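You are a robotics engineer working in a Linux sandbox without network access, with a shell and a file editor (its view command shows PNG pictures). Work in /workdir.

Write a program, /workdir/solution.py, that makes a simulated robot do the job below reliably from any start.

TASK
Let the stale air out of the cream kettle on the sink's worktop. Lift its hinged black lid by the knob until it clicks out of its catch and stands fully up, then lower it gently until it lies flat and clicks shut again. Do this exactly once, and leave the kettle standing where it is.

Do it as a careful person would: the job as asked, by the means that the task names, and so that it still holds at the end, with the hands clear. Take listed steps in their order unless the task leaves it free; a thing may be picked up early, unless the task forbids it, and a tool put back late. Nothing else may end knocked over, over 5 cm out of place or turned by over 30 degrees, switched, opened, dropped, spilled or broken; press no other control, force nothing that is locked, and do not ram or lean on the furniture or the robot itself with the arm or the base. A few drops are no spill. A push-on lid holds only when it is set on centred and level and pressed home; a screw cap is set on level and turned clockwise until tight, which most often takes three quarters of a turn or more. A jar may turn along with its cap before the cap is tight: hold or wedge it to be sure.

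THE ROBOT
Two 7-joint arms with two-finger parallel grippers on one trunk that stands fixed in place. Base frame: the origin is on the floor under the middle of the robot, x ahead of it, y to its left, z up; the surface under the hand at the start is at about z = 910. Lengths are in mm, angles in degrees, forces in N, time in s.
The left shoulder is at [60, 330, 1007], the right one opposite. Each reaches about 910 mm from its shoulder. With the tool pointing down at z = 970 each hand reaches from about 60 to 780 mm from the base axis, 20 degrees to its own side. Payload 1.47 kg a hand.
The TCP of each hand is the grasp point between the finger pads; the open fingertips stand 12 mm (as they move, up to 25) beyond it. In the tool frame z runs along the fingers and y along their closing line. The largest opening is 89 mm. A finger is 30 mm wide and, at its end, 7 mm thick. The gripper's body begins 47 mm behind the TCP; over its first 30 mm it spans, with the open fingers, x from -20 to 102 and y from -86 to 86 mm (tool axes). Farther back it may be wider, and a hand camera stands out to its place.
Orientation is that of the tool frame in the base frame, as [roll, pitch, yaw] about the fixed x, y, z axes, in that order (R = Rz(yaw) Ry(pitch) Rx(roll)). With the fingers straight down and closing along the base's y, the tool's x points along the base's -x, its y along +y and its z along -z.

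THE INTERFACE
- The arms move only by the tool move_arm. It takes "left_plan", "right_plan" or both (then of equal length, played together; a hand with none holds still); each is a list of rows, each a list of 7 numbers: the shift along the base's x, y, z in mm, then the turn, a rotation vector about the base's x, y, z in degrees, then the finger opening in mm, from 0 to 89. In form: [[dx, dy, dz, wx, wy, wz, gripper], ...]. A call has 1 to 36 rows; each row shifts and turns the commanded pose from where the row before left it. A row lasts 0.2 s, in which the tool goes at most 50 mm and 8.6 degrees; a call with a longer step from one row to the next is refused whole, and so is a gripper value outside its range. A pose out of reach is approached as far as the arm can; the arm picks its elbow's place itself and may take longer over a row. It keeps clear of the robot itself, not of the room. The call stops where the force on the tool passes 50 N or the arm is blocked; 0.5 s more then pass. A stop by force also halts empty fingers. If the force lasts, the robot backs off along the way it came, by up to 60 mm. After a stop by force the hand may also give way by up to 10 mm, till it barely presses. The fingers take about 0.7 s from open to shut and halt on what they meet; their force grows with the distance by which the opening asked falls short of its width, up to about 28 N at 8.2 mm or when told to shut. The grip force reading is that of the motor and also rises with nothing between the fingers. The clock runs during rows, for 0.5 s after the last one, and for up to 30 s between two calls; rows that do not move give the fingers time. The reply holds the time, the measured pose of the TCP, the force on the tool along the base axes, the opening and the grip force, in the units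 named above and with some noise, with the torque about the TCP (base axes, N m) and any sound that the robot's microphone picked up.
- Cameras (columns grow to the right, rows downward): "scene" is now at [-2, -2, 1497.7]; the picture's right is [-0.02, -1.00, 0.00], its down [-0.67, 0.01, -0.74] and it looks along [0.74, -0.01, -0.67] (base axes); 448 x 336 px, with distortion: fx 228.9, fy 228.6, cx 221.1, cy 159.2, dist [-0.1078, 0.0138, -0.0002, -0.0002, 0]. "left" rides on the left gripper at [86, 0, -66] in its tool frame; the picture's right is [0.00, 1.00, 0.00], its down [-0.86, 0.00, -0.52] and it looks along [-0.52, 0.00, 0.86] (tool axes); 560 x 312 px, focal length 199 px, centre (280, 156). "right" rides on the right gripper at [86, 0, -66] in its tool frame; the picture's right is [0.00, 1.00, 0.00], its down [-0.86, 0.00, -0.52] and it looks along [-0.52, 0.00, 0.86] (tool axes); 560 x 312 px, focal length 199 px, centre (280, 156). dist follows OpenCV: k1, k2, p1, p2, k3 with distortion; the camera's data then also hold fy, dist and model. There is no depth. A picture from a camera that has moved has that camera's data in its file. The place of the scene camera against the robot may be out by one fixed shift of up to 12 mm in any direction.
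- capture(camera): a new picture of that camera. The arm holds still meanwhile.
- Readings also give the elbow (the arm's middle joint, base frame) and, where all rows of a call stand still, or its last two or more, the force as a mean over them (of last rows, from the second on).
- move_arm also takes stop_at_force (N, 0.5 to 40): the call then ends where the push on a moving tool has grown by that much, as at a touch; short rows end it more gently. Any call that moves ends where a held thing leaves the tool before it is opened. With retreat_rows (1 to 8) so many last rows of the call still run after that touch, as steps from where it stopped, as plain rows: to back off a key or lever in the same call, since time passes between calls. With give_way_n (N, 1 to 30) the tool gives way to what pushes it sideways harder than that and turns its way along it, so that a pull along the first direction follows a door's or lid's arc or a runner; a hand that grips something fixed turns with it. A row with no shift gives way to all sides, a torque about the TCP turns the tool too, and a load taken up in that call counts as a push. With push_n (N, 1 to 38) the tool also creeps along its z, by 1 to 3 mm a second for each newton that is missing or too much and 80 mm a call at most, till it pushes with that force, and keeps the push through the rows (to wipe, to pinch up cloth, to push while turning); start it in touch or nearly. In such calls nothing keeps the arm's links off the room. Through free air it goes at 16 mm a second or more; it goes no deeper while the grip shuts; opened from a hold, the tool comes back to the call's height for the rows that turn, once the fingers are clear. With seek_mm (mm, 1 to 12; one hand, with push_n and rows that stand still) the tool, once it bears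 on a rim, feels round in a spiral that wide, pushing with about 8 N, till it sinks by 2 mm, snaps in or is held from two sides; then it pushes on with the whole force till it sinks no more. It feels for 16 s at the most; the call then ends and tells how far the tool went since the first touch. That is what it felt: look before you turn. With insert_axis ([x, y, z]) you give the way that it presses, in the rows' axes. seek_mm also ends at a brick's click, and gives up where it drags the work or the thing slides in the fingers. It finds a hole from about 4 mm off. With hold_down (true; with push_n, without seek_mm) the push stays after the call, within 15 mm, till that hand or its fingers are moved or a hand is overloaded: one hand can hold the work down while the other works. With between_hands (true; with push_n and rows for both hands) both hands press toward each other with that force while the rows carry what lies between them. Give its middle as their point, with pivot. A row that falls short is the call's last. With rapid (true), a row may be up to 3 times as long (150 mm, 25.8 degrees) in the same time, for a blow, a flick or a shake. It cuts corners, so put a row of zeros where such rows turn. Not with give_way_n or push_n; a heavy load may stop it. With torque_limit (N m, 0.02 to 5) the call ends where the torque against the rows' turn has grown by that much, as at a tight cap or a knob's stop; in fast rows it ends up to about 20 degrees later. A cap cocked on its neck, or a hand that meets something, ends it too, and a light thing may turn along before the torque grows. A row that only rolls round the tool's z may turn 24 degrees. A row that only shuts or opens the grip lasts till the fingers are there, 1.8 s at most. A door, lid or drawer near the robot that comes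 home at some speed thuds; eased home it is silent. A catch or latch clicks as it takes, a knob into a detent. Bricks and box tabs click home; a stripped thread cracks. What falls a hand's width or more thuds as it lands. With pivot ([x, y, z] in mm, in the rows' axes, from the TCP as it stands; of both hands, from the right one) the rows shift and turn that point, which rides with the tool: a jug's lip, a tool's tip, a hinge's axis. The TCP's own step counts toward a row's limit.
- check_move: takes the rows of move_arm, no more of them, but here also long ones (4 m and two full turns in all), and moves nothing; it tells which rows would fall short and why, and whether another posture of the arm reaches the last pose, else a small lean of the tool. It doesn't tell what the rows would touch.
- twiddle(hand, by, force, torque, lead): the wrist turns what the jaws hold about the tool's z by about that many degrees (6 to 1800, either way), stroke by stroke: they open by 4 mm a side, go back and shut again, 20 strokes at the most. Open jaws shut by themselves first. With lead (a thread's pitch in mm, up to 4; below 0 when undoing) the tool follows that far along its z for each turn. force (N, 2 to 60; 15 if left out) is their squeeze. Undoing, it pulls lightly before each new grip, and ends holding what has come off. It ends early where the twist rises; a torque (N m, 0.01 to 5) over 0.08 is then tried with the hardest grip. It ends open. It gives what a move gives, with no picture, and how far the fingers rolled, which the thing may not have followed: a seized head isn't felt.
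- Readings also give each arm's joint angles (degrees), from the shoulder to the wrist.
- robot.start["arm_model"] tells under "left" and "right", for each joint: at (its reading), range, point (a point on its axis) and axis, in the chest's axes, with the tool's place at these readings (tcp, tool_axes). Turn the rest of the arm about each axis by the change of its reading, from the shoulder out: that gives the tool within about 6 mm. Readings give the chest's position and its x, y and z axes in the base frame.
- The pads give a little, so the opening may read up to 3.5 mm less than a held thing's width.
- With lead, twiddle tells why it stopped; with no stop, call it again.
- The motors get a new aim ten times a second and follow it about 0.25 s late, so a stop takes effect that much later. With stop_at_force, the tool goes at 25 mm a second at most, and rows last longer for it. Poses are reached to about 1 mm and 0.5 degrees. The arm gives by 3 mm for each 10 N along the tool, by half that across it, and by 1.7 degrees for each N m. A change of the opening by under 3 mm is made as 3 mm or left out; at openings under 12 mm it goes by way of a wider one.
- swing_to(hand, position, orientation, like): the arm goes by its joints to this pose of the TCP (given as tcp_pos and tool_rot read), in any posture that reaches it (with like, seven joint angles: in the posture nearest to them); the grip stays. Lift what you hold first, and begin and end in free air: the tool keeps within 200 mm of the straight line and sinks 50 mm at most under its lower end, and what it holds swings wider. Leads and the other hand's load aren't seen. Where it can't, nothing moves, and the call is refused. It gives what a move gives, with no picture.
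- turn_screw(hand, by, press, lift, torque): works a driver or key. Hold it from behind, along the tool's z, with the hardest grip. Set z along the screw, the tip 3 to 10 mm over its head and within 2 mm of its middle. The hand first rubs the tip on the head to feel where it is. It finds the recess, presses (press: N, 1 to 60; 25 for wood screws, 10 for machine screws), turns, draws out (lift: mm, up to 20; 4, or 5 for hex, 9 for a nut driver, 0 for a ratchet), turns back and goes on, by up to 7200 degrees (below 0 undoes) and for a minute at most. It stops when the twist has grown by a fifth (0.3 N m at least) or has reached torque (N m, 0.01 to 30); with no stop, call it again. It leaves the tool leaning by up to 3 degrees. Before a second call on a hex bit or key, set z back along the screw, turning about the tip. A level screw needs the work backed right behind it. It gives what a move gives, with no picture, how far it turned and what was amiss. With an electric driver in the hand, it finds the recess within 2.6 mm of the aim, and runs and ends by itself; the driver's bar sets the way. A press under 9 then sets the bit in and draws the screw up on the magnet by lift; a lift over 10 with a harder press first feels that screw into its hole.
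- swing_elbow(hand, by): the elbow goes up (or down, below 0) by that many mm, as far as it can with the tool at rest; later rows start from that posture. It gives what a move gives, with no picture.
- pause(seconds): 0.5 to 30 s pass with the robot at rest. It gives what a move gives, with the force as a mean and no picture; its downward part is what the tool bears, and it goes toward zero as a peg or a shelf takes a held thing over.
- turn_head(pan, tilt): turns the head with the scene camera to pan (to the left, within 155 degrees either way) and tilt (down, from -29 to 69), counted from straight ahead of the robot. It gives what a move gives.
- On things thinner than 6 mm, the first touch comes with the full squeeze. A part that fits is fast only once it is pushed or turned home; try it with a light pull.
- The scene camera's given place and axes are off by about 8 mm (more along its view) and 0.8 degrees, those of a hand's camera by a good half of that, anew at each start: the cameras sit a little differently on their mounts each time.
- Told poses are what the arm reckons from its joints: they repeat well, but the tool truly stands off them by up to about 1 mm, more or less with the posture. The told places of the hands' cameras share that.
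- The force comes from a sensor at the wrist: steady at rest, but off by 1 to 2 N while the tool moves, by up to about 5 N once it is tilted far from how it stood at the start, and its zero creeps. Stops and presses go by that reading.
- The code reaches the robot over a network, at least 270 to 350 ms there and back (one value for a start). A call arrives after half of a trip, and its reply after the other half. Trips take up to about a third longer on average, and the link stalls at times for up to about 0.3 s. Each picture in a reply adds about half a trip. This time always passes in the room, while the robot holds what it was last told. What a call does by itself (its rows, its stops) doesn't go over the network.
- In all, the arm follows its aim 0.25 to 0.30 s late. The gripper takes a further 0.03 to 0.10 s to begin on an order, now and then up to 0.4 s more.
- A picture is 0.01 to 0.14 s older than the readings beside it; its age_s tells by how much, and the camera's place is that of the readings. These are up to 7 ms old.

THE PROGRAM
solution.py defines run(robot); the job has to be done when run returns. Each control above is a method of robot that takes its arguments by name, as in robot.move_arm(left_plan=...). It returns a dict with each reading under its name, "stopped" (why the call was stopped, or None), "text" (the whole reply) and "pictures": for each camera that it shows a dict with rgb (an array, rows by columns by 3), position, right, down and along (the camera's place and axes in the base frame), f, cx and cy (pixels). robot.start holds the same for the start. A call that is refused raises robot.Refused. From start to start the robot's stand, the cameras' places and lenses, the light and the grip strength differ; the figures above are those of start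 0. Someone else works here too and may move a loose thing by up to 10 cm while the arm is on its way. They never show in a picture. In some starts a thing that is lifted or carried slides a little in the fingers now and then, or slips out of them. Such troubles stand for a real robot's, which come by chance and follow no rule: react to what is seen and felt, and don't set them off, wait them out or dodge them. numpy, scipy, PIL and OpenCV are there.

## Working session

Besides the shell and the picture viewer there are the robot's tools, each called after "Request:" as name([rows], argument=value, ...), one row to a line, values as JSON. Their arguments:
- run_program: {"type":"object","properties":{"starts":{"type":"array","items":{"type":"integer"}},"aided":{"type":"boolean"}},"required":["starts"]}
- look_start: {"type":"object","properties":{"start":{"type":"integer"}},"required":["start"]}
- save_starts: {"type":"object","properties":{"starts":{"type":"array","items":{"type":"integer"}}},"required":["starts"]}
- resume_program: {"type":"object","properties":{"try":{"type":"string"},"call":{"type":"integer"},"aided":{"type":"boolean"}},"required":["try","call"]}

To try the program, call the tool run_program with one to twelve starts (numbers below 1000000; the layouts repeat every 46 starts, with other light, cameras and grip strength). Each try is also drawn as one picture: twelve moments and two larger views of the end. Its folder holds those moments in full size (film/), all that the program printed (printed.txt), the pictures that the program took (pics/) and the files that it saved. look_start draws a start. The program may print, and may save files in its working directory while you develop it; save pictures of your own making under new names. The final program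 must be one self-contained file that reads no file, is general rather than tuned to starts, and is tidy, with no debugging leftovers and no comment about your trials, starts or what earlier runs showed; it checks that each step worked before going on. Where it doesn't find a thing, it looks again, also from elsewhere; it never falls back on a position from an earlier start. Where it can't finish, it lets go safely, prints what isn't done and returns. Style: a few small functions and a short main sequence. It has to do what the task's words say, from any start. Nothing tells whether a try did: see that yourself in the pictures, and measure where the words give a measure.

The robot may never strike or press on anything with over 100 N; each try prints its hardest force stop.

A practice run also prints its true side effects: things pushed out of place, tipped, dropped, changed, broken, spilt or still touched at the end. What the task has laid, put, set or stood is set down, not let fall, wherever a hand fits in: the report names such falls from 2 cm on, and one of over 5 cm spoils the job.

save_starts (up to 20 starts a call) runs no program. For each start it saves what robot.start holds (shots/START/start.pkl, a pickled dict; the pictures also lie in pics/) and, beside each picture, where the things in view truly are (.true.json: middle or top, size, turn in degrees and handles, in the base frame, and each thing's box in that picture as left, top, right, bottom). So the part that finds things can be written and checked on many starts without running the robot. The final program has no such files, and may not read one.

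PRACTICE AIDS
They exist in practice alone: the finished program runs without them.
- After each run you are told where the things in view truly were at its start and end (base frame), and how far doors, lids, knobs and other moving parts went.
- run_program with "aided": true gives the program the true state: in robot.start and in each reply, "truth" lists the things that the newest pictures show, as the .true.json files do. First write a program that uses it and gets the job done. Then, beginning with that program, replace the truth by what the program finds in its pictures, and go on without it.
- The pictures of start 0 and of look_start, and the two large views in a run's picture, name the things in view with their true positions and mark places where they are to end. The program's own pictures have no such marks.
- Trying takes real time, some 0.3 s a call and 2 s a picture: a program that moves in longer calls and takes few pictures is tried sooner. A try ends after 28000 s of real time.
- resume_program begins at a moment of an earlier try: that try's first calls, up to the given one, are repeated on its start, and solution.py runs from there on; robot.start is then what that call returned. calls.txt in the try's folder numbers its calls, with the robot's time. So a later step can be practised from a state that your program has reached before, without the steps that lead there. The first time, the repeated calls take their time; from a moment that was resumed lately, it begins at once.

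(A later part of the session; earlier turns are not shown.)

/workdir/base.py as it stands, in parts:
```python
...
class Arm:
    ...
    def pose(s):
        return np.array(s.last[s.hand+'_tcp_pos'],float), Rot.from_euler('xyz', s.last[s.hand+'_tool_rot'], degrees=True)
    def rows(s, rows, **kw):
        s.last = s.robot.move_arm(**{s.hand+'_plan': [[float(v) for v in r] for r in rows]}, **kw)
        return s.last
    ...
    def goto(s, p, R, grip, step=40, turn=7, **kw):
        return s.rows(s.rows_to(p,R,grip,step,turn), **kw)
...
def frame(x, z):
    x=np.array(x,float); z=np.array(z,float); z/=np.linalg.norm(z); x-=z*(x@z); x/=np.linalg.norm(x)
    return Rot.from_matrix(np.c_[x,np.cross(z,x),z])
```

Request:
run_program(starts=[0], aided=true)

```text
start 0: the program ran to its end; ended at 17 s after 11 calls; force stops 0; side effects: none; picture: runs/003_start0/film.png
truly, at the start (base frame, mm): kettle lid middle [599.0, -56.0, 1125.0], turned to -0.0 degrees (shut 0.0, open 82.0); kettle switch middle [501.0, -108.0, 948.0], turned to 0.0 degrees (shut 0.0, open 14.0)
truly, at the end (base frame, mm): kettle lid middle [599.0, -56.0, 1125.0], turned to -0.0 degrees (shut 0.0, open 82.0); kettle middle [598.0, -84.0, 1024.0], turned -90.0 degrees; kettle switch middle [501.0, -108.0, 948.0], turned to 0.0 degrees (shut 0.0, open 14.0); hand brush middle [570.0, 282.0, 928.0], turned -43.0 degrees; kettle base middle [598.0, -52.0, 921.0], turned -90.0 degrees; top sink unit drawer middle [475.0, 21.0, 787.0], slid to 0.0 (shut 0.0, open 475.0); funnel middle [730.0, 195.0, 947.0], turned -90.0 degrees; kettle base plug middle [838.0, -190.0, 1070.0], turned -90.0 degrees
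truly, parts that move: kettle lid turns from 0 (shut) to 82 (open) degrees: -0 at the start, -0 to -0 on the way, -0 at the end; kettle switch turns from 0 (shut) to 14 (open) degrees: 0 at the start, 0 to 0 on the way, 0 at the end; top sink unit drawer slides from 0 (shut) to 475 (open) mm: 0 at the start, 0 to 0 on the way, 0 at the end
[{'name': 'kettle lid', 'centre': [599.0, -56.0, 1125.0], 'handles': [[598.0, -39.0, 1148.0]], 'moves': 'turns', 'axis': [1.0, 0.0, 0.0], 'pivot': [598.0, -114.0, 1125.0], 'now': -0.0, 'shut_open': [0.0, 82.0]}, {'name': 'kettle switch', 'centre': [501.0, -108.0, 948.0], 'handles': [[497.0, -110.0, 952.0]], 'moves': 'turns', 'axis': [0.5, -0.87, 0.0], 'pivot': [535.0, -88.0, 948.0], 'now': 0.0, 'shut_open': [0.0, 14.0]}]
time_s: 3.0
left_tcp_pos: [293.3, 129.3, 1307.9]
left_tool_rot: [179.9, 0.1, 180.0]
left_contact_force: [0.1, -0.3, 0.1]
left_wrist_torque: [0.04, 0.02, 0.0]
left_width: 88.9
left_grip_force: 0.0
left_joint angles: [38.2, -13.0, 1.8, 70.2, 0.4, 122.7, -139.9]
left_elbow: [47.0, 337.9, 1304.1]
right_tcp_pos: [447.4, -92.2, 1286.2]
right_tool_rot: [-179.9, 0.1, 132.4]
right_contact_force: [-0.1, -0.2, -0.2]
right_wrist_torque: [0.03, -0.02, -0.01]
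right_width: 88.9
right_grip_force: 0.0
right_joint angles: [36.8, 27.8, -18.7, 19.6, 11.7, 133.4, -104.2]
right_elbow: [215.1, -234.9, 1243.2]
right hand out of reach, approached as far as the arm can: row 7 (row 7: the arm is stretched; short by 5.0 mm and 1.0 degrees)
right joints allow a turn about the tool's z of: [280.0, -70.0]
chest position: [0.2, -0.1, 1007.0]
chest axes: [[1.0, 0.0, 0.0], [0.0, 1.0, 0.0], [0.0, 0.0, 1.0]]
head pan, tilt: [-1.1, 42.4]
['stopped', 'text', 'time_s', 'left_tcp_pos', 'left_tool_rot', 'left_contact_force', 'left_wrist_torque', 'left_width', 'left_grip_force', 'left_joint angles', 'left_elbow', 'right_tcp_pos', 'right_tool_rot', 'right_contact_force', 'right_wrist_torque', 'right_width', 'right_grip_force', 'right_joint angles', 'right_elbow', 'right hand out of reach, approached as far as the arm can', "right joints allow a turn about the tool's z of", 'chest position', 'chest axes', 'head pan, tilt', 'truth', 'pictures'] []
taken
['stopped', 'text', 'taken', 'truth', 'pictures'] ['right']
60 5.4 [461.0, -88.5, 1276.7] [-180.0, 0.1, 128.7] F [-0.1, 0.0, -0.3] T [-0.01, -0.02, 0.0] w 88.9 0.1 None {} [-0.0]
30 7.2 [490.5, -78.4, 1252.8] [179.9, -0.3, 120.0] F [0.1, -0.1, -0.3] T [0.01, 0.01, 0.0] w 60.1 0.1 None {} [-0.0]
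100 10.2 [493.0, -78.6, 1252.0] [179.7, -0.3, 119.3] F [-0.2, 0.0, -0.1] T [0.0, -0.02, 0.0] w 88.9 0.1 None {} [-0.0]
left 15.5 [427.9, 92.8, 1158.1] [179.8, -63.6, -36.7] F [1.0, -3.2, 0.6] T [0.29, 0.15, 0.27] w 88.9 0.1 None {} [-0.0]
```

```bash
cd /workdir; ls runs/003_start0 runs/003_start0/pics; cat runs/003_start0/calls.txt; cat > zoom.py <<'E'
import sys
from PIL import Image
f,out=sys.argv[1:3]; x0,y0,x1,y1,k=map(int,sys.argv[3:8])
Image.open(f).crop((x0,y0,x1,y1)).resize(((x1-x0)*k,(y1-y0)*k),Image.BICUBIC).save(out)
E
cat > mont.py <<'E'
import sys
from PIL import Image,ImageDraw
out=sys.argv[1]; nc=int(sys.argv[2]); fs=sys.argv[3:]
ims=[Image.open(f).convert('RGB') for f in fs]
w=max(i.width for i in ims);h=max(i.height for i in ims)
M=Image.new('RGB',(w*nc,h*((len(ims)+nc-1)//nc)))
for i,(im,f) in enumerate(zip(ims,fs)):
    ImageDraw.Draw(im).text((3,3),f[-40:],fill='yellow'); M.paste(im,(w*(i%nc),h*(i//nc)))
M.save(out)
E
python3 mont.py pics/a.png 3 runs/003_start0/pics/*.png
```

```text
runs/003_start0:
calls.txt
film
film.png
pics
printed.txt
solution.py

runs/003_start0/pics:
000_left.json
000_left.png
000_right.json
000_right.png
000_scene.json
000_scene.png
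002_right.json
002_right.png
003_scene.json
003_scene.png
005_right.json
005_right.png
007_right.json
007_right.png
012_left.json
012_left.png
013_scene.json
013_scene.png
1 3.0 s move_arm
2 3.4 s capture
3 4.0 s capture
4 5.4 s move_arm
5 5.7 s capture
6 7.2 s move_arm
7 7.6 s capture
8 10.2 s move_arm
9 15.5 s move_arm
10 15.8 s capture
11 16.3 s capture
```

View /workdir/pics/a.png

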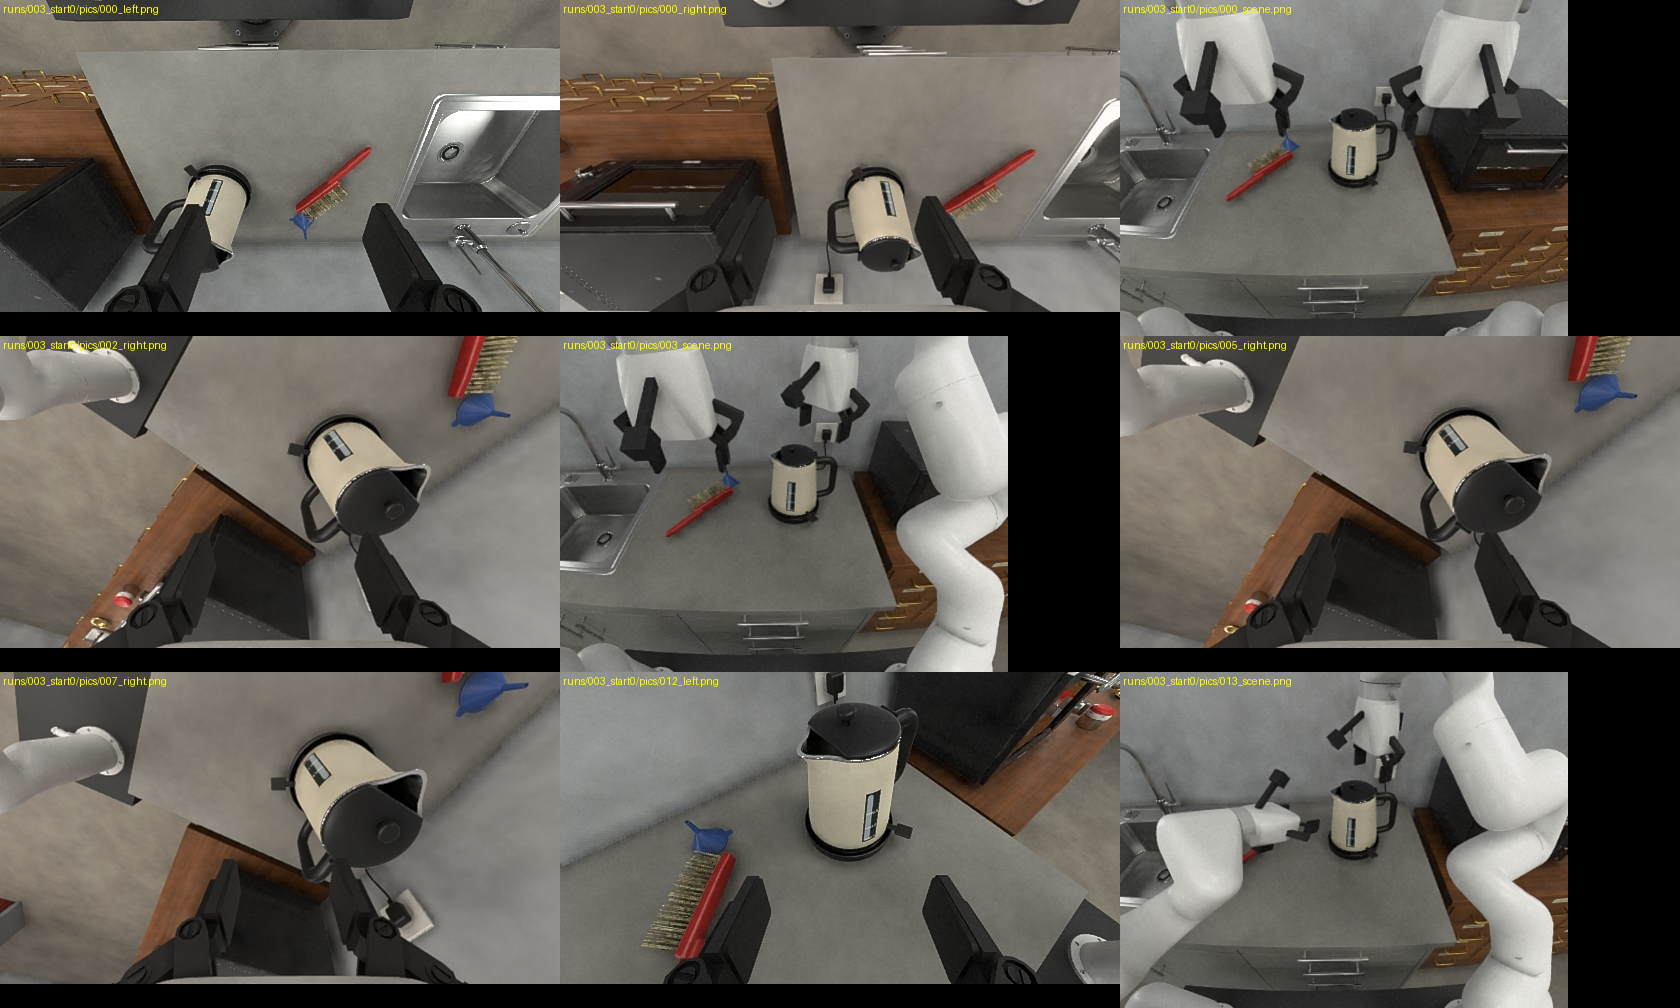

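View /workdir/runs/003_start0/film.png

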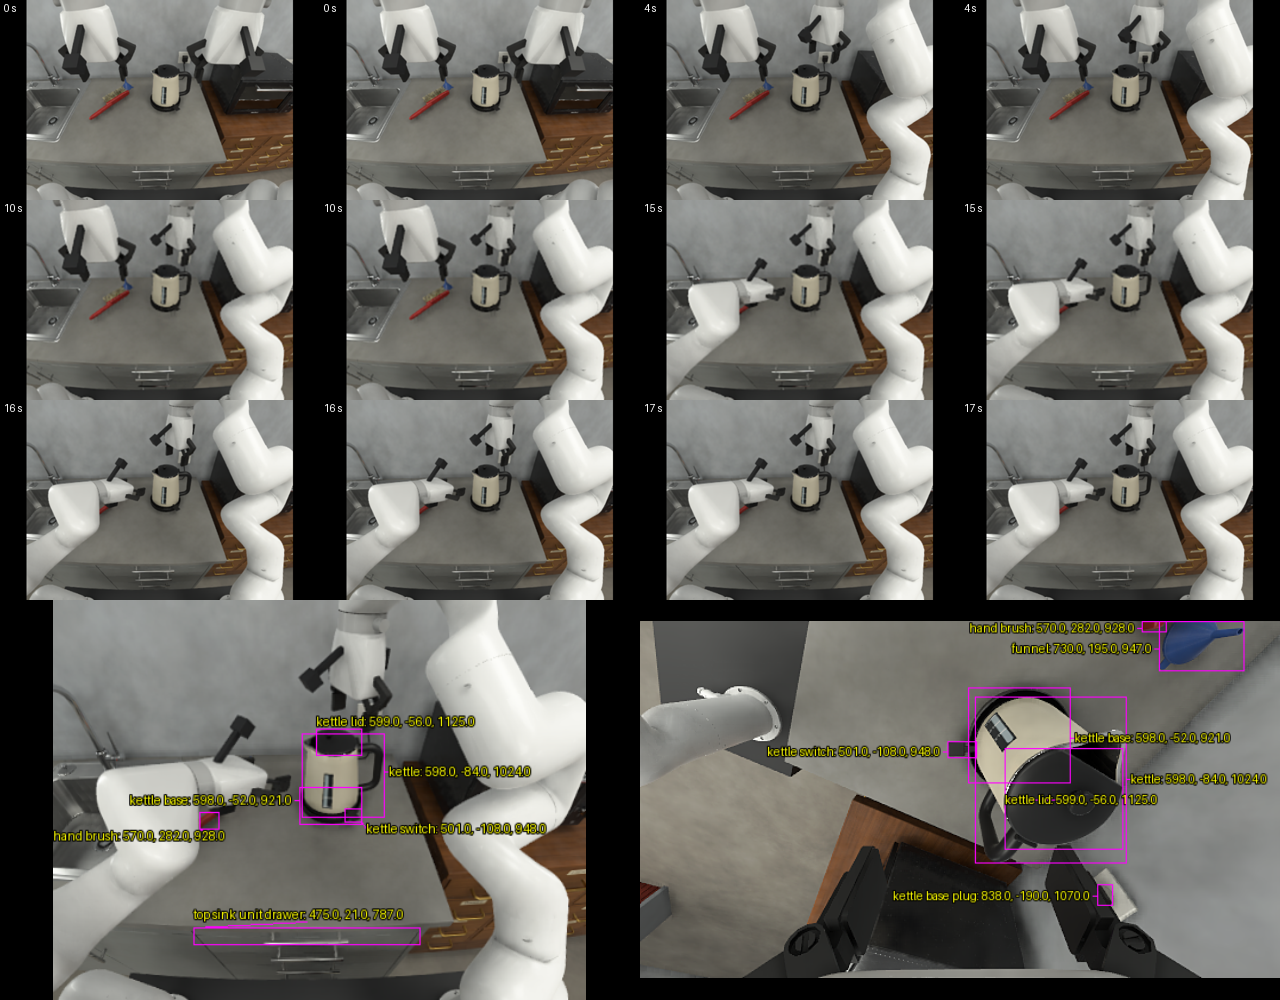

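```bash
cd /workdir; python3 - <<'E'
from PIL import Image
import numpy as np
def z(f,box,k):
    a=np.array(Image.open(f).convert('RGB').crop(box).resize(((box[2]-box[0])*k,(box[3]-box[1])*k),Image.BICUBIC))/255.
    return Image.fromarray((a**0.6*255).astype('uint8'))
M=Image.new('RGB',(1680,900))
M.paste(z('runs/003_start0/pics/012_left.png',(230,10,370,160),6),(0,0))
M.paste(z('runs/003_start0/pics/007_right.png',(290,60,430,210),6),(840,0))
M.save('pics/a.png')
E
cat runs/003_start0/pics/012_left.json; echo; cat runs/003_start0/pics/007_right.json
```

```text
{"position": [410.5, 105.1, 1265.4], "right": [-0.6002, -0.7998, -0.0022], "down": [-0.6748, 0.5079, -0.5354], "along": [0.4293, -0.32, -0.8446], "f": 199.0, "cx": 280.0, "cy": 156.0, "age_s": 0.049}
{"position": [446.7, -5.0, 1319.7], "right": [0.8656, 0.5006, 0.0055], "down": [0.4277, -0.7452, 0.5117], "along": [0.2603, -0.4406, -0.8592], "f": 199.0, "cx": 280.0, "cy": 156.0, "age_s": 0.049}
```

View /workdir/pics/a.png

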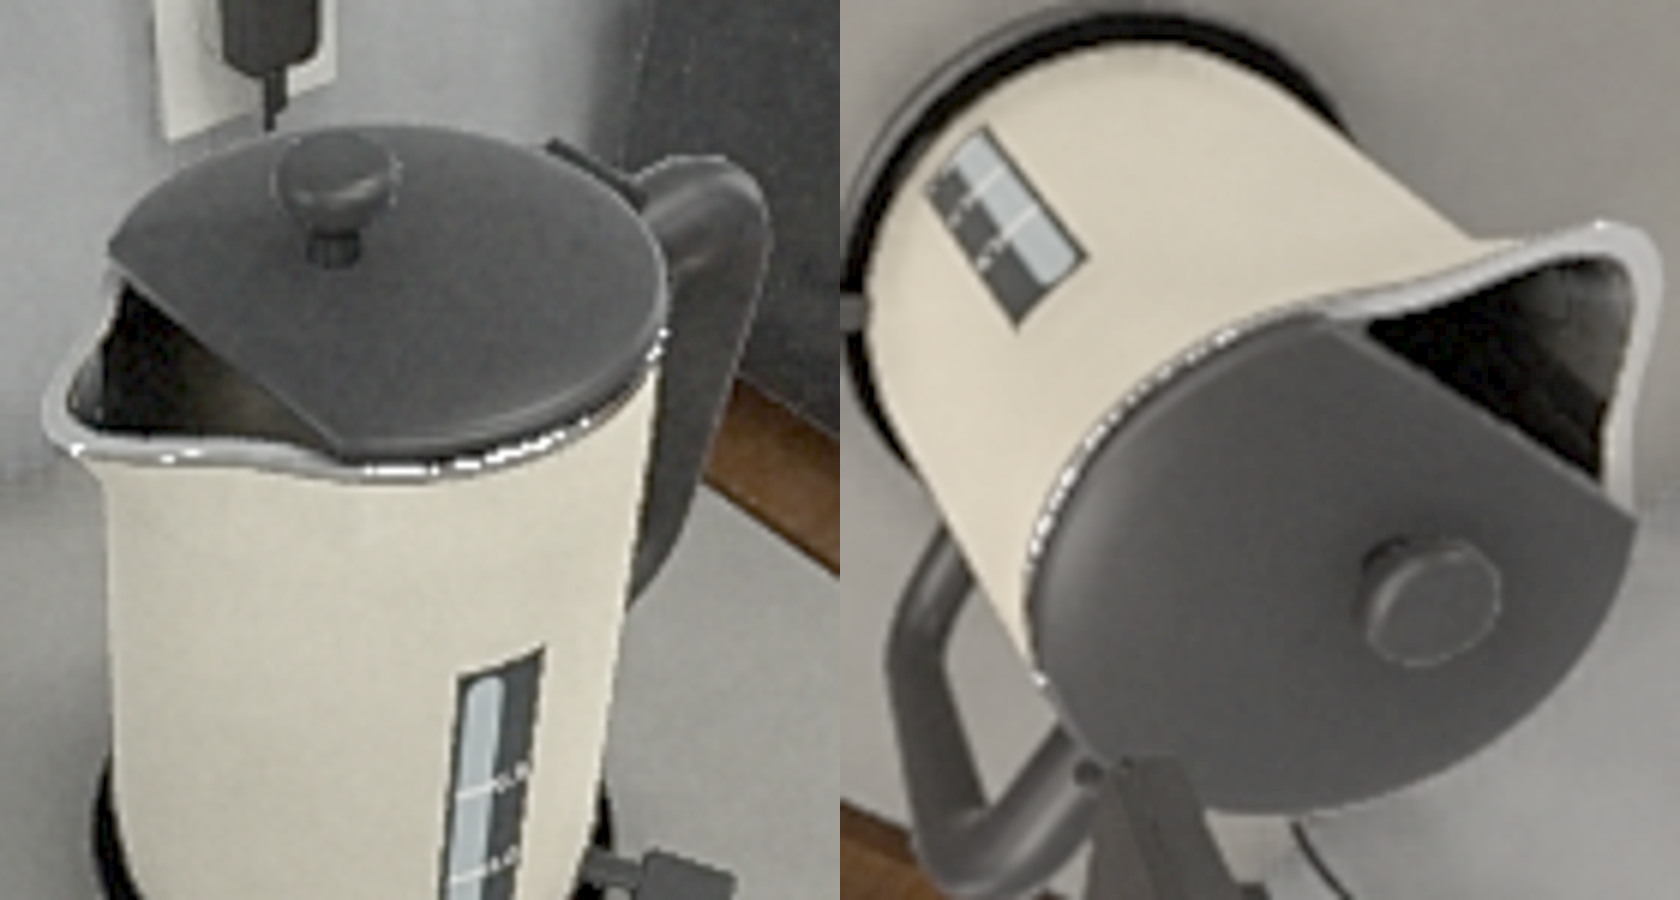

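```bash
cd /workdir; cat > kin.py <<'E'
import numpy as np,pickle
from scipy.spatial.transform import Rotation as Rot
from scipy.optimize import least_squares
st=pickle.load(open('/workdir/shots/0/start.pkl','rb'))
def fk(hand,q):
    m=st['arm_model'][hand]; R=np.eye(3); t=np.zeros(3); pts=[]
    for a,p,u,qq in zip(m['at'],m['point'],m['axis'],q):
        p=np.array(p);u=np.array(u)/np.linalg.norm(u)
        pts.append(R@p+t)
        r=Rot.from_rotvec(u*np.radians(qq-a)).as_matrix()
        t=t+R@(p-r@p); R=R@r
    return R@m['tcp']+t+[0,0,1007], R@np.array(m['tool_axes']).T, np.array(pts)+[0,0,1007]
def ik(hand,p,R,q0):
    m=st['arm_model'][hand]; lo,hi=np.array(m['range']).T
    def f(q):
        P,RR,_=fk(hand,q); return np.r_[P-p,200*Rot.from_matrix(RR@R.T).as_rotvec(),0.01*(q-q0)]
    r=least_squares(f,np.clip(q0,lo+2.1,hi-2.1),bounds=(lo+2,hi-2))
    return r.x,np.linalg.norm(r.fun[:6])
def tool(psi,phi):
    z=np.array([np.cos(np.radians(phi))*np.cos(np.radians(psi)),np.cos(np.radians(phi))*np.sin(np.radians(psi)),-np.sin(np.radians(phi))])
    x=np.array([0,0,1.]); x-=z*(x@z); x/=np.linalg.norm(x)
    return np.c_[x,np.cross(z,x),z]
if __name__=='__main__':
  np.set_printoptions(precision=0,suppress=True)
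  for k in [(598,-39),(698,11),(648,61),(780,60),(700,130),(500,-39),(598,-139)]:
    for psi,phi in [(0,20),(0,30),(15,30),(25,20),(15,45)]:
        q=np.array(st['arm_model']['right']['at'])
        K=np.array([*k,1148.]); H=K+[0,-75,-23]; R=tool(psi,phi); p=K-R[:,2]*12
        R0=fk('right',q)[1]; p0=fk('right',q)[0]
        w=Rot.from_matrix(R@R0.T).as_rotvec()
        for s in np.linspace(0,1,12)[1:]:
            q,e=ik('right',p0+(p-p0)*s,Rot.from_rotvec(w*s).as_matrix()@R0,q)
        out=[(q.copy(),e)]
        for a in range(0,85,12):
            r=Rot.from_euler('x',a,degrees=True).as_matrix()
            q,e=ik('right',H+r@(p-H),r@R,q); out.append((q.copy(),e))
        print(k,psi,phi,'err %.1f'%max(o[1] for o in out),out[0][0],out[-1][0])
E
python3 kin.py
```

```text
(598, -39) 0 20 err 0.0 [-57. -49.  80. 124.  37.   5.  13.] [  6.  -9.  14. 141.  -1. -40.  87.]
(598, -39) 0 30 err 0.0 [-52. -34.  75. 119.   5.  16.  33.] [ 91. -28. -63. 140.   4. -34.  57.]
(598, -39) 15 30 err 0.0 [-37. -18.  63. 125.   1.   5.  18.] [111. -34. -84. 140. -11. -53.  50.]
(598, -39) 25 20 err 0.0 [ 55.  -5. -15. 126.  53. -19. -47.] [130. -48. -92. 137.  -8. -73.  28.]
(598, -39) 15 45 err 0.0 [ 21.  -5.   9. 110. -20.  32.  29.] [ 44. -17. -31. 129. 124.  41. -63.]
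(698, 11) 0 20 err 0.0 [ 19.  16.  17.  93. -86.  35.  94.] [ -54.   58.  101.  109. -144.   38.  173.]
(698, 11) 0 30 err 0.0 [ 33.  16.   0.  89. -59.  34.  72.] [  9.  12.   4. 114. -30. -36. 108.]
(698, 11) 15 30 err 0.0 [ 56.  15. -31.  98. -28.  11.  40.] [-16.  24.  37. 114. -20. -52.  77.]
(698, 11) 25 20 err 0.1 [ 52.  17. -17.  97.  72.  -9. -63.] [ -46.   18.   72.  115.  173.   51. -117.]
(698, 11) 15 45 err 0.0 [ 48.  19. -22.  83.  -7.  36.  19.] [ 20.   6.  -8. 108. 129.  45. -58.]
(648, 61) 0 20 err 0.0 [-75. -53.  92. 101.  21.  14.  34.] [-97. -12. 125. 122.  15. -36.  82.]
(648, 61) 0 30 err 0.0 [ 28.  15.  17.  90. -66.  44.  80.] [ -54.   57.  103.  112. -141.   31.  173.]
(648, 61) 15 30 err 0.0 [ 39.  11.  -5.  98. -53.  21.  63.] [ 64.  22. -50. 120. -14. -59. 104.]
(648, 61) 25 20 err 0.0 [ 84.  19. -47. 107.  47. -10. -29.] [ 32.  24.  -3. 116.   5. -71.  73.]
(648, 61) 15 45 err 0.0 [ 48.  15. -13.  86. -20.  38.  33.] [ 26.   0.  -5. 114. 137.  39. -66.]
(780, 60) 0 20 err 0.0 [ 70.  53. -65.  70.   9.  18.  40.] [ 26.  28.  -1.  92.  11. -28.  75.]
(780, 60) 0 30 err 0.0 [ 54.  44. -38.  58. -12.  33.  45.] [-11.  34.  45.  92.   1. -25.  61.]
(780, 60) 15 30 err 0.0 [ 58.  41. -43.  68.  20.  21.   9.] [-23.  66.  87.  92.   3. -37.   6.]
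(780, 60) 25 20 err 0.1 [ 56.  39. -34.  73.  59.   5. -38.] [ -12.   31.   43.   90.  173.   44. -120.]
(780, 60) 15 45 err 0.0 [ 41.  52. -30.  32.  15.  55.  12.] [ 13.  25.   5.  83. 126.  37. -55.]
(700, 130) 0 20 err 0.0 [ 47.  32.  -4.  70. -71.  42.  86.] [ -32.   57.   95.   99. -145.   48.  173.]
(700, 130) 0 30 err 0.0 [ 53.  35. -15.  63. -44.  43.  66.] [ 58.  24. -39. 103. -18. -32. 114.]
(700, 130) 15 30 err 0.0 [ 66.  33. -38.  77. -13.  21.  38.] [ 29.  28.   0. 101.  -4. -49.  80.]
(700, 130) 25 20 err 0.0 [ 75.  37. -46.  85.  44.   0. -17.] [ 16.  40.  26.  93.   6. -65.  53.]
(700, 130) 15 45 err 0.0 [ 54.  39. -26.  53.  -1.  48.  25.] [ 20.  15.   8.  95. 140.  32. -69.]
(500, -39) 0 20 err 0.0 [-37. -61.  68. 136.  40.  13.  15.] [ 35. -27.   1. 155.  26. -39.  65.]
(500, -39) 0 30 err 0.0 [-32. -50.  61. 132.  22.  23.  25.] [ 69. -38. -31. 155.  24. -36.  47.]
(500, -39) 15 30 err 0.0 [-17. -38.  51. 138.  25.  11.   5.] [ 89. -37. -57. 158.   1. -58.  46.]
(500, -39) 25 20 err 0.0 [ 14. -22.  32. 140.  64. -16. -45.] [ 72.  -4. -46. 154.   1. -83.  71.]
(500, -39) 15 45 err 0.0 [ -0. -25.  33. 126.  -2.  32.  22.] [101. -75. -54. 155.  29. -35.  -7.]
(598, -139) 0 20 err 0.0 [-48. -35.  71. 134.  45.  -5.  -8.] [ 74. -31. -55. 145.   6. -36.  55.]
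(598, -139) 0 30 err 0.0 [-41. -31.  59. 131.  13.   9.  16.] [  5. -22.   0. 131. 121.  29. -41.]
(598, -139) 15 30 err 0.0 [-10. -18.  31. 133.  18.   3.  -8.] [ 34. -23. -29. 135. 136.  39. -73.]
(598, -139) 25 20 err 0.0 [ 75. -20. -41. 134.  54. -18. -61.] [118. -99. -66. 146.   3. -56. -27.]
(598, -139) 15 45 err 0.0 [ 12. -13.   8. 120.  -4.  28.   8.] [ 40. -21. -42. 131. 108.  50. -55.]
```

```bash
cd /workdir; cat >> base.py <<'E'
def tool(psi,phi):
    psi,phi=np.radians([psi,phi])
    return frame([0,0,1],[np.cos(phi)*np.cos(psi),np.cos(phi)*np.sin(psi),-np.sin(phi)])
def extra(r):
    std=('time_s','left_','right_','chest','head pan',"right joints allow","left joints allow")
    return [l for l in r['text'].split('\n') if not l.startswith(std)]
E
cat base.py > solution.py; cat >> solution.py <<'E'
def run(robot):
    lid=[t for t in robot.start['truth'] if t['name']=='kettle lid'][0]
    k=np.array(lid['handles'][0]); H=np.array(lid['pivot'])
    b=Arm(robot,'left')
    r=b.goto(k+[-10,190,-60],frame([0,0,1],[0.5,-1,0.3]),89); b.show('left'); print(extra(r))
    a=Arm(robot,'right')
    R=tool(0,30); M=R.as_matrix(); X,Y,Z=M.T
    g=k-Z*12+X*5
    def show(t):
        a.show(t); print('   ',a.last['right_joint angles'],a.last['right_elbow'],extra(a.last))
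    a.goto(g-Z*100,R,89); show('pre'); robot.capture(camera='right')
    a.goto(g-Z*50,R,89); show('pre'); robot.capture(camera='right')
    a.goto(g-Z*50,R,45); show('pre'); robot.capture(camera='right')
    a.goto(g,R,45,step=10,stop_at_force=4); show('at'); robot.capture(camera='right');robot.capture(camera='left')
    a.rows([[0,0,0,0,0,0,0]]); show('grip'); robot.capture(camera='right');robot.capture(camera='left')
    a.rows([[0,0,0,0,0,0,0]]*2); show('grip')
    p,_=a.pose()
    for ang in [2,2,2,2,8,8,8,8,8,8,8,8,4,4,2,2]:
        p,_=a.pose()
        a.rows([[0,0,0,ang/2,0,0,0]]*2+[[0]*7]*2,pivot=[float(v) for v in H-p]); show('arc')
    robot.capture(camera='right');robot.capture(camera='left');robot.capture(camera='scene')
    for ang in [2,2,4,4,8,8,8,8,8,8,8,8,2,2,2,2]:
        p,_=a.pose()
        a.rows([[0,0,0,-ang/2,0,0,0]]*2+[[0]*7]*2,pivot=[float(v) for v in H-p]); show('back')
    a.rows([[0,0,0,0,0,0,45]]); show('open')
    a.goto(g-Z*100,R,45); show('out'); robot.capture(camera='right')
E
```

```text
(no output)
```

Request:
run_program(starts=[0], aided=true)

```text
start 0: the program ran to its end; ended at 83 s after 52 calls; force stops 0; side effects: none; picture: runs/004_start0/film.png
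truly, at the start (base frame, mm): kettle lid middle [599.0, -56.0, 1125.0], turned to -0.0 degrees (shut 0.0, open 82.0); kettle switch middle [501.0, -108.0, 948.0], turned to 0.0 degrees (shut 0.0, open 14.0)
truly, at the end (base frame, mm): kettle lid middle [598.0, -55.0, 1125.0], turned to -0.0 degrees (shut 0.0, open 82.0); hand brush middle [570.0, 282.0, 928.0], turned -43.0 degrees; funnel middle [730.0, 195.0, 947.0], turned -90.0 degrees; kettle middle [597.0, -83.0, 1024.0], turned -90.0 degrees; kettle base middle [598.0, -52.0, 921.0], turned -90.0 degrees; kettle switch middle [501.0, -108.0, 948.0], turned to 0.0 degrees (shut 0.0, open 14.0); top sink unit drawer middle [475.0, 21.0, 787.0], slid to 0.0 (shut 0.0, open 475.0); kettle base cord middle [788.0, -138.0, 938.0]; kettle base plug middle [838.0, -190.0, 1070.0], turned -90.0 degrees
truly, parts that move: kettle lid turns from 0 (shut) to 82 (open) degrees: -0 at the start, -0 to 82 on the way, -0 at the end; kettle switch turns from 0 (shut) to 14 (open) degrees: 0 at the start, 0 to 0 on the way, 0 at the end; top sink unit drawer slides from 0 (shut) to 475 (open) mm: 0 at the start, 0 to 0 on the way, 0 at the end
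14.0, -21.7, 129.0, 44.6, -14.5, 13.6] [63.1, -360.0, 1302.9] []
back 63.9 [590.2, -89.9, 1202.9] [-114.0, -35.4, -52.5] F [0.2, -0.9, 1.7] T [-0.12, -0.12, -0.14] w 23.8 28.1 None {} [47.9]
    [8.5, -12.8, 22.1, 127.1, 44.4, -7.3, 14.9] [40.2, -313.0, 1302.9] []
back 65.6 [590.5, -79.3, 1199.0] [-120.5, -41.6, -48.5] F [0.8, -0.4, 1.1] T [-0.09, -0.11, -0.14] w 23.8 27.8 None {} [40.0]
    [-16.3, -16.1, 43.5, 126.8, 30.9, -2.3, 25.7] [28.1, -283.0, 1298.9] []
back 67.3 [590.4, -69.2, 1193.4] [-128.5, -47.5, -42.9] F [0.3, -1.8, 1.7] T [-0.21, -0.12, -0.12] w 23.8 27.7 None {} [31.9]
    [-31.8, -20.5, 57.1, 125.0, 26.8, 2.5, 27.3] [19.1, -253.1, 1291.0] []
back 69.0 [590.5, -59.9, 1186.2] [-138.2, -52.6, -35.5] F [0.4, -1.2, 1.1] T [-0.15, -0.12, -0.09] w 23.8 27.7 None {} [23.8]
    [-40.2, -24.5, 64.2, 123.3, 21.2, 6.5, 29.4] [13.1, -228.9, 1282.9] []
back 70.7 [590.5, -51.7, 1177.9] [-150.4, -56.7, -25.5] F [-0.4, -2.2, 0.8] T [-0.21, -0.26, -0.03] w 23.8 27.8 None {} [15.6]
    [-46.2, -28.5, 69.2, 121.5, 16.9, 10.4, 30.0] [9.9, -207.0, 1273.0] []
back 72.3 [590.4, -45.0, 1168.5] [-164.4, -59.4, -13.7] F [0.2, -1.6, 1.1] T [-0.2, -0.09, -0.04] w 23.8 27.7 None {} [7.8]
    [-50.5, -32.3, 72.9, 119.9, 13.4, 13.6, 29.8] [8.1, -187.1, 1263.0] []
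back 74.0 [590.3, -43.7, 1166.6] [-168.1, -59.7, -10.5] F [0.1, -1.0, 0.9] T [-0.17, -0.09, -0.05] w 23.8 28.0 None {} [5.9]
    [-51.4, -33.2, 73.6, 119.5, 12.6, 14.4, 29.7] [6.9, -183.1, 1260.2] []
back 75.8 [590.4, -42.3, 1164.3] [-171.6, -60.0, -7.4] F [-0.1, -0.8, 0.9] T [-0.17, -0.09, -0.04] w 23.8 28.1 None {} [4.1]
    [-52.2, -34.0, 74.3, 119.2, 11.8, 15.1, 29.5] [7.0, -178.9, 1258.2] []
back 77.5 [590.4, -40.7, 1161.0] [-176.6, -60.2, -3.1] F [-0.5, -1.9, 0.1] T [-0.15, -0.07, -0.03] w 23.8 27.9 None {} [1.6]
    [-53.2, -35.2, 75.2, 118.7, 10.8, 16.0, 29.3] [5.9, -173.2, 1254.0] []
back 79.3 [590.3, -39.6, 1159.1] [-179.8, -60.2, -0.3] F [-0.3, -2.5, 0.4] T [-0.06, -0.08, -0.01] w 23.8 27.9 None {'heard': 'click'} [-0.0]
    [-53.9, -35.9, 75.8, 118.4, 10.2, 16.7, 29.1] [6.1, -169.9, 1251.9] ['heard: click']
open 80.6 [590.7, -38.9, 1157.8] [180.0, -59.8, 0.1] F [-0.3, -0.1, -0.5] T [0.01, -0.03, -0.04] w 45.6 0.0 None {} [-0.0]
    [-53.9, -35.5, 75.9, 118.2, 10.1, 16.9, 28.8] [7.0, -171.1, 1252.9] []
out 82.2 [502.9, -39.0, 1209.3] [-179.9, -60.2, -0.2] F [-0.4, -0.1, -1.0] T [0.02, -0.09, -0.04] w 45.6 0.1 None {} [-0.0]
    [-32.3, -44.4, 57.2, 123.1, 12.5, 28.3, 27.5] [-73.0, -194.1, 1236.1] []
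```

```bash
cd /workdir; python3 - <<'E'
L=open('runs/004_start0/printed.txt').read().split('\n')
for l in L[:62]: print(l[:190])
E
python3 mont.py pics/a.png 3 $(ls runs/004_start0/pics/*.png | tail -n +4)
```

```text
left 5.0 [588.0, 151.0, 1086.8] [-0.4, -75.1, 116.8] F [0.9, -4.7, -0.9] T [-0.28, -0.07, 0.2] w 88.9 0.1 None {} [-0.0]
[]
pre 11.1 [504.2, -38.7, 1209.4] [-180.0, -60.0, -0.1] F [-0.2, -0.2, -0.6] T [0.01, -0.04, -0.02] w 88.9 0.1 None {} [-0.0]
    [-29.7, -41.3, 55.9, 123.0, 5.4, 28.0, 32.4] [-67.0, -206.9, 1247.0] []
pre 12.9 [546.8, -37.9, 1183.5] [179.7, -60.0, 0.3] F [-0.6, -0.2, -0.5] T [0.03, -0.05, -0.01] w 88.9 0.1 None {} [-0.0]
    [-39.2, -36.2, 63.9, 121.5, 3.0, 21.7, 34.0] [-30.0, -196.1, 1256.9] []
pre 15.0 [546.7, -39.7, 1182.9] [-179.8, -60.1, -0.1] F [-0.3, -0.3, -0.6] T [0.03, -0.03, 0.0] w 44.5 0.1 None {} [-0.0]
    [-38.8, -36.2, 63.6, 121.9, 3.1, 21.3, 34.0] [-31.0, -197.1, 1256.9] []
at 18.4 [590.7, -39.2, 1159.3] [-179.8, -60.1, 0.0] F [-0.3, -0.3, -0.5] T [0.02, -0.03, -0.02] w 44.5 0.0 None {} [-0.0]
    [-52.1, -32.1, 74.8, 118.5, 0.5, 16.3, 35.8] [11.0, -185.0, 1262.0] []
grip 21.0 [590.5, -40.1, 1159.7] [180.0, -60.2, 0.0] F [-0.1, -0.9, 1.9] T [-0.04, -0.05, -0.08] w 23.8 27.8 None {} [-0.0]
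    [-52.1, -32.3, 74.7, 118.6, 0.5, 16.2, 35.8] [11.0, -185.0, 1262.0] []
grip 23.3 [590.5, -40.1, 1159.7] [180.0, -60.2, 0.0] F [0.0, -0.9, 2.0] T [-0.02, -0.03, -0.05] w 23.8 27.6 None {} [-0.0]
    [-52.1, -32.3, 74.7, 118.6, 0.5, 16.2, 35.8] [11.0, -185.0, 1262.0] []
arc 25.0 [590.7, -40.8, 1161.5] [-176.5, -59.8, -3.0] F [0.2, -0.7, 0.8] T [-0.16, -0.06, -0.03] w 23.8 27.9 None {} [1.4]
    [-51.4, -31.3, 74.0, 118.7, 1.2, 16.0, 36.0] [12.0, -189.0, 1265.1] []
arc 26.7 [590.5, -42.2, 1164.1] [-172.2, -59.7, -6.7] F [0.4, -0.9, 1.4] T [-0.18, -0.03, -0.02] w 23.8 27.6 None {} [3.5]
    [-50.3, -30.5, 73.1, 119.2, 2.0, 15.0, 36.3] [12.0, -193.9, 1267.2] []
arc 28.4 [590.9, -43.3, 1166.4] [-168.7, -59.6, -9.7] F [0.3, -0.3, 1.3] T [-0.16, -0.02, -0.05] w 23.8 27.9 None {} [5.3]
    [-49.5, -29.8, 72.2, 119.6, 2.7, 14.2, 36.5] [12.0, -197.1, 1269.2] []
arc 30.1 [590.6, -44.9, 1169.0] [-164.5, -59.2, -13.4] F [0.3, -0.7, 1.7] T [-0.15, -0.05, 0.01] w 23.8 27.7 None {} [7.4]
    [-48.3, -28.9, 71.2, 120.1, 3.6, 13.2, 36.8] [13.0, -202.1, 1272.1] []
arc 31.8 [590.7, -51.7, 1178.0] [-150.5, -56.5, -25.3] F [0.1, -1.1, 0.4] T [-0.12, -0.03, -0.03] w 23.8 28.1 None {} [15.3]
    [-43.5, -25.6, 66.7, 121.8, 7.0, 9.9, 37.2] [15.0, -220.9, 1279.8] []
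arc 33.4 [590.7, -59.5, 1186.2] [-138.4, -52.6, -35.1] F [0.5, -0.7, 0.8] T [-0.13, -0.05, -0.09] w 23.8 28.0 None {} [23.3]
    [-37.0, -22.3, 60.9, 123.8, 11.2, 5.9, 36.9] [18.1, -241.1, 1288.2] []
arc 35.1 [590.4, -68.7, 1193.1] [-128.8, -47.4, -42.4] F [0.6, -0.1, 0.9] T [-0.08, -0.04, -0.1] w 23.8 28.0 None {} [31.3]
    [-27.7, -18.8, 52.6, 125.6, 16.9, 2.0, 34.9] [23.0, -262.9, 1294.9] []
arc 36.8 [590.5, -78.9, 1198.7] [-120.7, -41.6, -48.1] F [0.8, 0.3, 1.5] T [-0.05, -0.03, -0.12] w 23.8 27.9 None {} [39.5]
    [-13.5, -15.5, 40.3, 127.3, 25.1, -2.6, 30.2] [29.0, -288.0, 1300.1] []
arc 38.5 [590.5, -89.8, 1202.8] [-114.0, -35.4, -52.3] F [0.2, 0.1, 1.0] T [-0.03, 0.0, -0.12] w 23.8 28.0 None {} [47.6]
    [12.3, -12.7, 17.7, 128.1, 37.4, -7.7, 20.7] [41.1, -318.2, 1303.8] []
arc 40.2 [590.6, -100.8, 1205.5] [-108.4, -29.1, -55.5] F [0.3, 0.0, 2.2] T [-0.06, 0.07, -0.21] w 23.8 28.2 None {} [55.7]
    [52.9, -13.8, -19.7, 129.7, 40.3, -14.5, 18.1] [61.1, -357.9, 1303.1] []
arc 41.9 [590.7, -112.1, 1206.9] [-103.5, -22.4, -57.5] F [1.1, -0.4, 1.1] T [-0.04, -0.16, -0.22] w 23.8 27.6 None {} [63.9]
    [78.7, -20.1, -43.7, 132.5, 35.2, -21.2, 22.1] [83.0, -400.9, 1294.9] []
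arc 43.5 [590.7, -123.1, 1206.3] [-99.2, -15.8, -58.8] F [0.6, -1.1, -1.1] T [-0.08, -0.19, -0.25] w 23.8 28.2 None {} [71.8]
    [89.8, -26.8, -54.2, 135.2, 28.7, -26.9, 27.8] [101.9, -434.9, 1282.0] []
arc 45.2 [590.8, -129.0, 1205.3] [-97.0, -12.2, -59.4] F [-0.4, -1.4, 0.0] T [-0.1, 0.07, -0.29] w 23.8 28.0 None {} [76.0]
    [94.2, -30.7, -58.2, 136.5, 25.9, -30.2, 30.1] [114.0, -452.0, 1272.9] []
arc 46.9 [590.3, -134.9, 1203.9] [-94.8, -8.7, -60.0] F [2.4, -1.0, 0.7] T [-0.02, -0.02, -0.21] w 23.8 27.7 None {} [80.1]
    [97.7, -34.3, -61.2, 137.8, 23.6, -33.7, 31.9] [125.1, -467.0, 1263.0] []
arc 48.6 [590.3, -137.5, 1203.3] [-93.8, -7.1, -60.1] F [1.9, -1.8, 1.4] T [-0.07, -0.06, -0.16] w 23.8 27.9 None {} [82.0]
    [99.2, -36.0, -62.4, 138.3, 22.5, -35.1, 32.7] [129.8, -473.1, 1258.1] []
arc 50.3 [590.2, -138.4, 1202.9] [-92.9, -5.6, -59.9] F [0.8, 1.4, 2.2] T [-0.26, -0.04, -0.24] w 23.8 27.4 None {} [82.0]
    [100.6, -37.8, -63.6, 138.6, 21.3, -36.3, 33.4] [135.9, -480.0, 1253.0] []
back 53.7 [590.4, -136.1, 1203.3] [-93.8, -6.8, -59.9] F [0.1, 0.2, 0.8] T [0.1, -0.05, -0.09] w 23.8 28.1 None {} [80.8]
    [99.5, -36.3, -62.7, 138.2, 22.3, -35.0, 32.9] [131.0, -473.9, 1257.1] []
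back 55.4 [590.3, -134.0, 1204.2] [-94.6, -8.3, -59.8] F [0.2, 1.6, 0.3] T [0.21, -0.08, -0.1] w 23.8 27.3 None {} [79.1]
    [98.1, -34.6, -61.5, 137.8, 23.2, -33.7, 32.3] [126.0, -468.2, 1262.1] []
back 57.1 [590.5, -128.7, 1205.4] [-96.6, -11.7, -59.4] F [-0.1, 1.6, 0.1] T [0.18, -0.08, -0.08] w 23.8 27.6 None {} [75.3]
    [94.7, -31.0, -58.6, 136.7, 25.4, -30.7, 30.8] [115.1, -453.1, 1272.0] []
back 58.8 [590.5, -122.8, 1206.1] [-98.9, -15.4, -58.9] F [-0.3, 1.0, -0.2] T [0.09, -0.04, -0.12] w 23.8 27.6 None {} [71.0]
    [90.2, -27.0, -54.6, 135.4, 27.9, -27.4, 28.8] [102.9, -435.9, 1282.0] []
back 60.5 [590.3, -111.7, 1206.7] [-103.4, -22.2, -57.4] F [-0.6, 0.3, 1.2] T [0.05, -0.06, -0.09] w 23.8 27.6 None {} [63.3]
    [78.5, -20.1, -43.8, 132.7, 33.9, -21.2, 23.5] [82.9, -401.3, 1294.9] []
back 62.2 [590.3, -100.6, 1205.5] [-108.5, -28.9, -55.2] F [-0.7, 0.1, 2.1] T [0.0, -0.03, -0.12] w 23.8 28.4 None {} [55.5]
    [55.8, -14.0, -21.7, 129.0, 44.6, -14.5, 13.6] [63.1, -360.0, 1302.9] []
back 63.9 [590.2, -89.9, 1202.9] [-114.0, -35.4, -52.5] F [0.2, -0.9, 1.7] T [-0.12, -0.12, -0.14] w 23.8 28.1 None {} [47.9]
    [8.5, -12.8, 22.1, 127.1, 44.4, -7.3, 14.9] [40.2, -313.0, 1302.9] []
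back 65.6 [590.5, -79.3, 1199.0] [-120.5, -41.6, -48.5] F [0.8, -0.4, 1.1] T [-0.09, -0.11, -0.14] w 23.8 27.8 None {} [40.0]
    [-16.3, -16.1, 43.5, 126.8, 30.9, -2.3, 25.7] [28.1, -283.0, 1298.9] []
```

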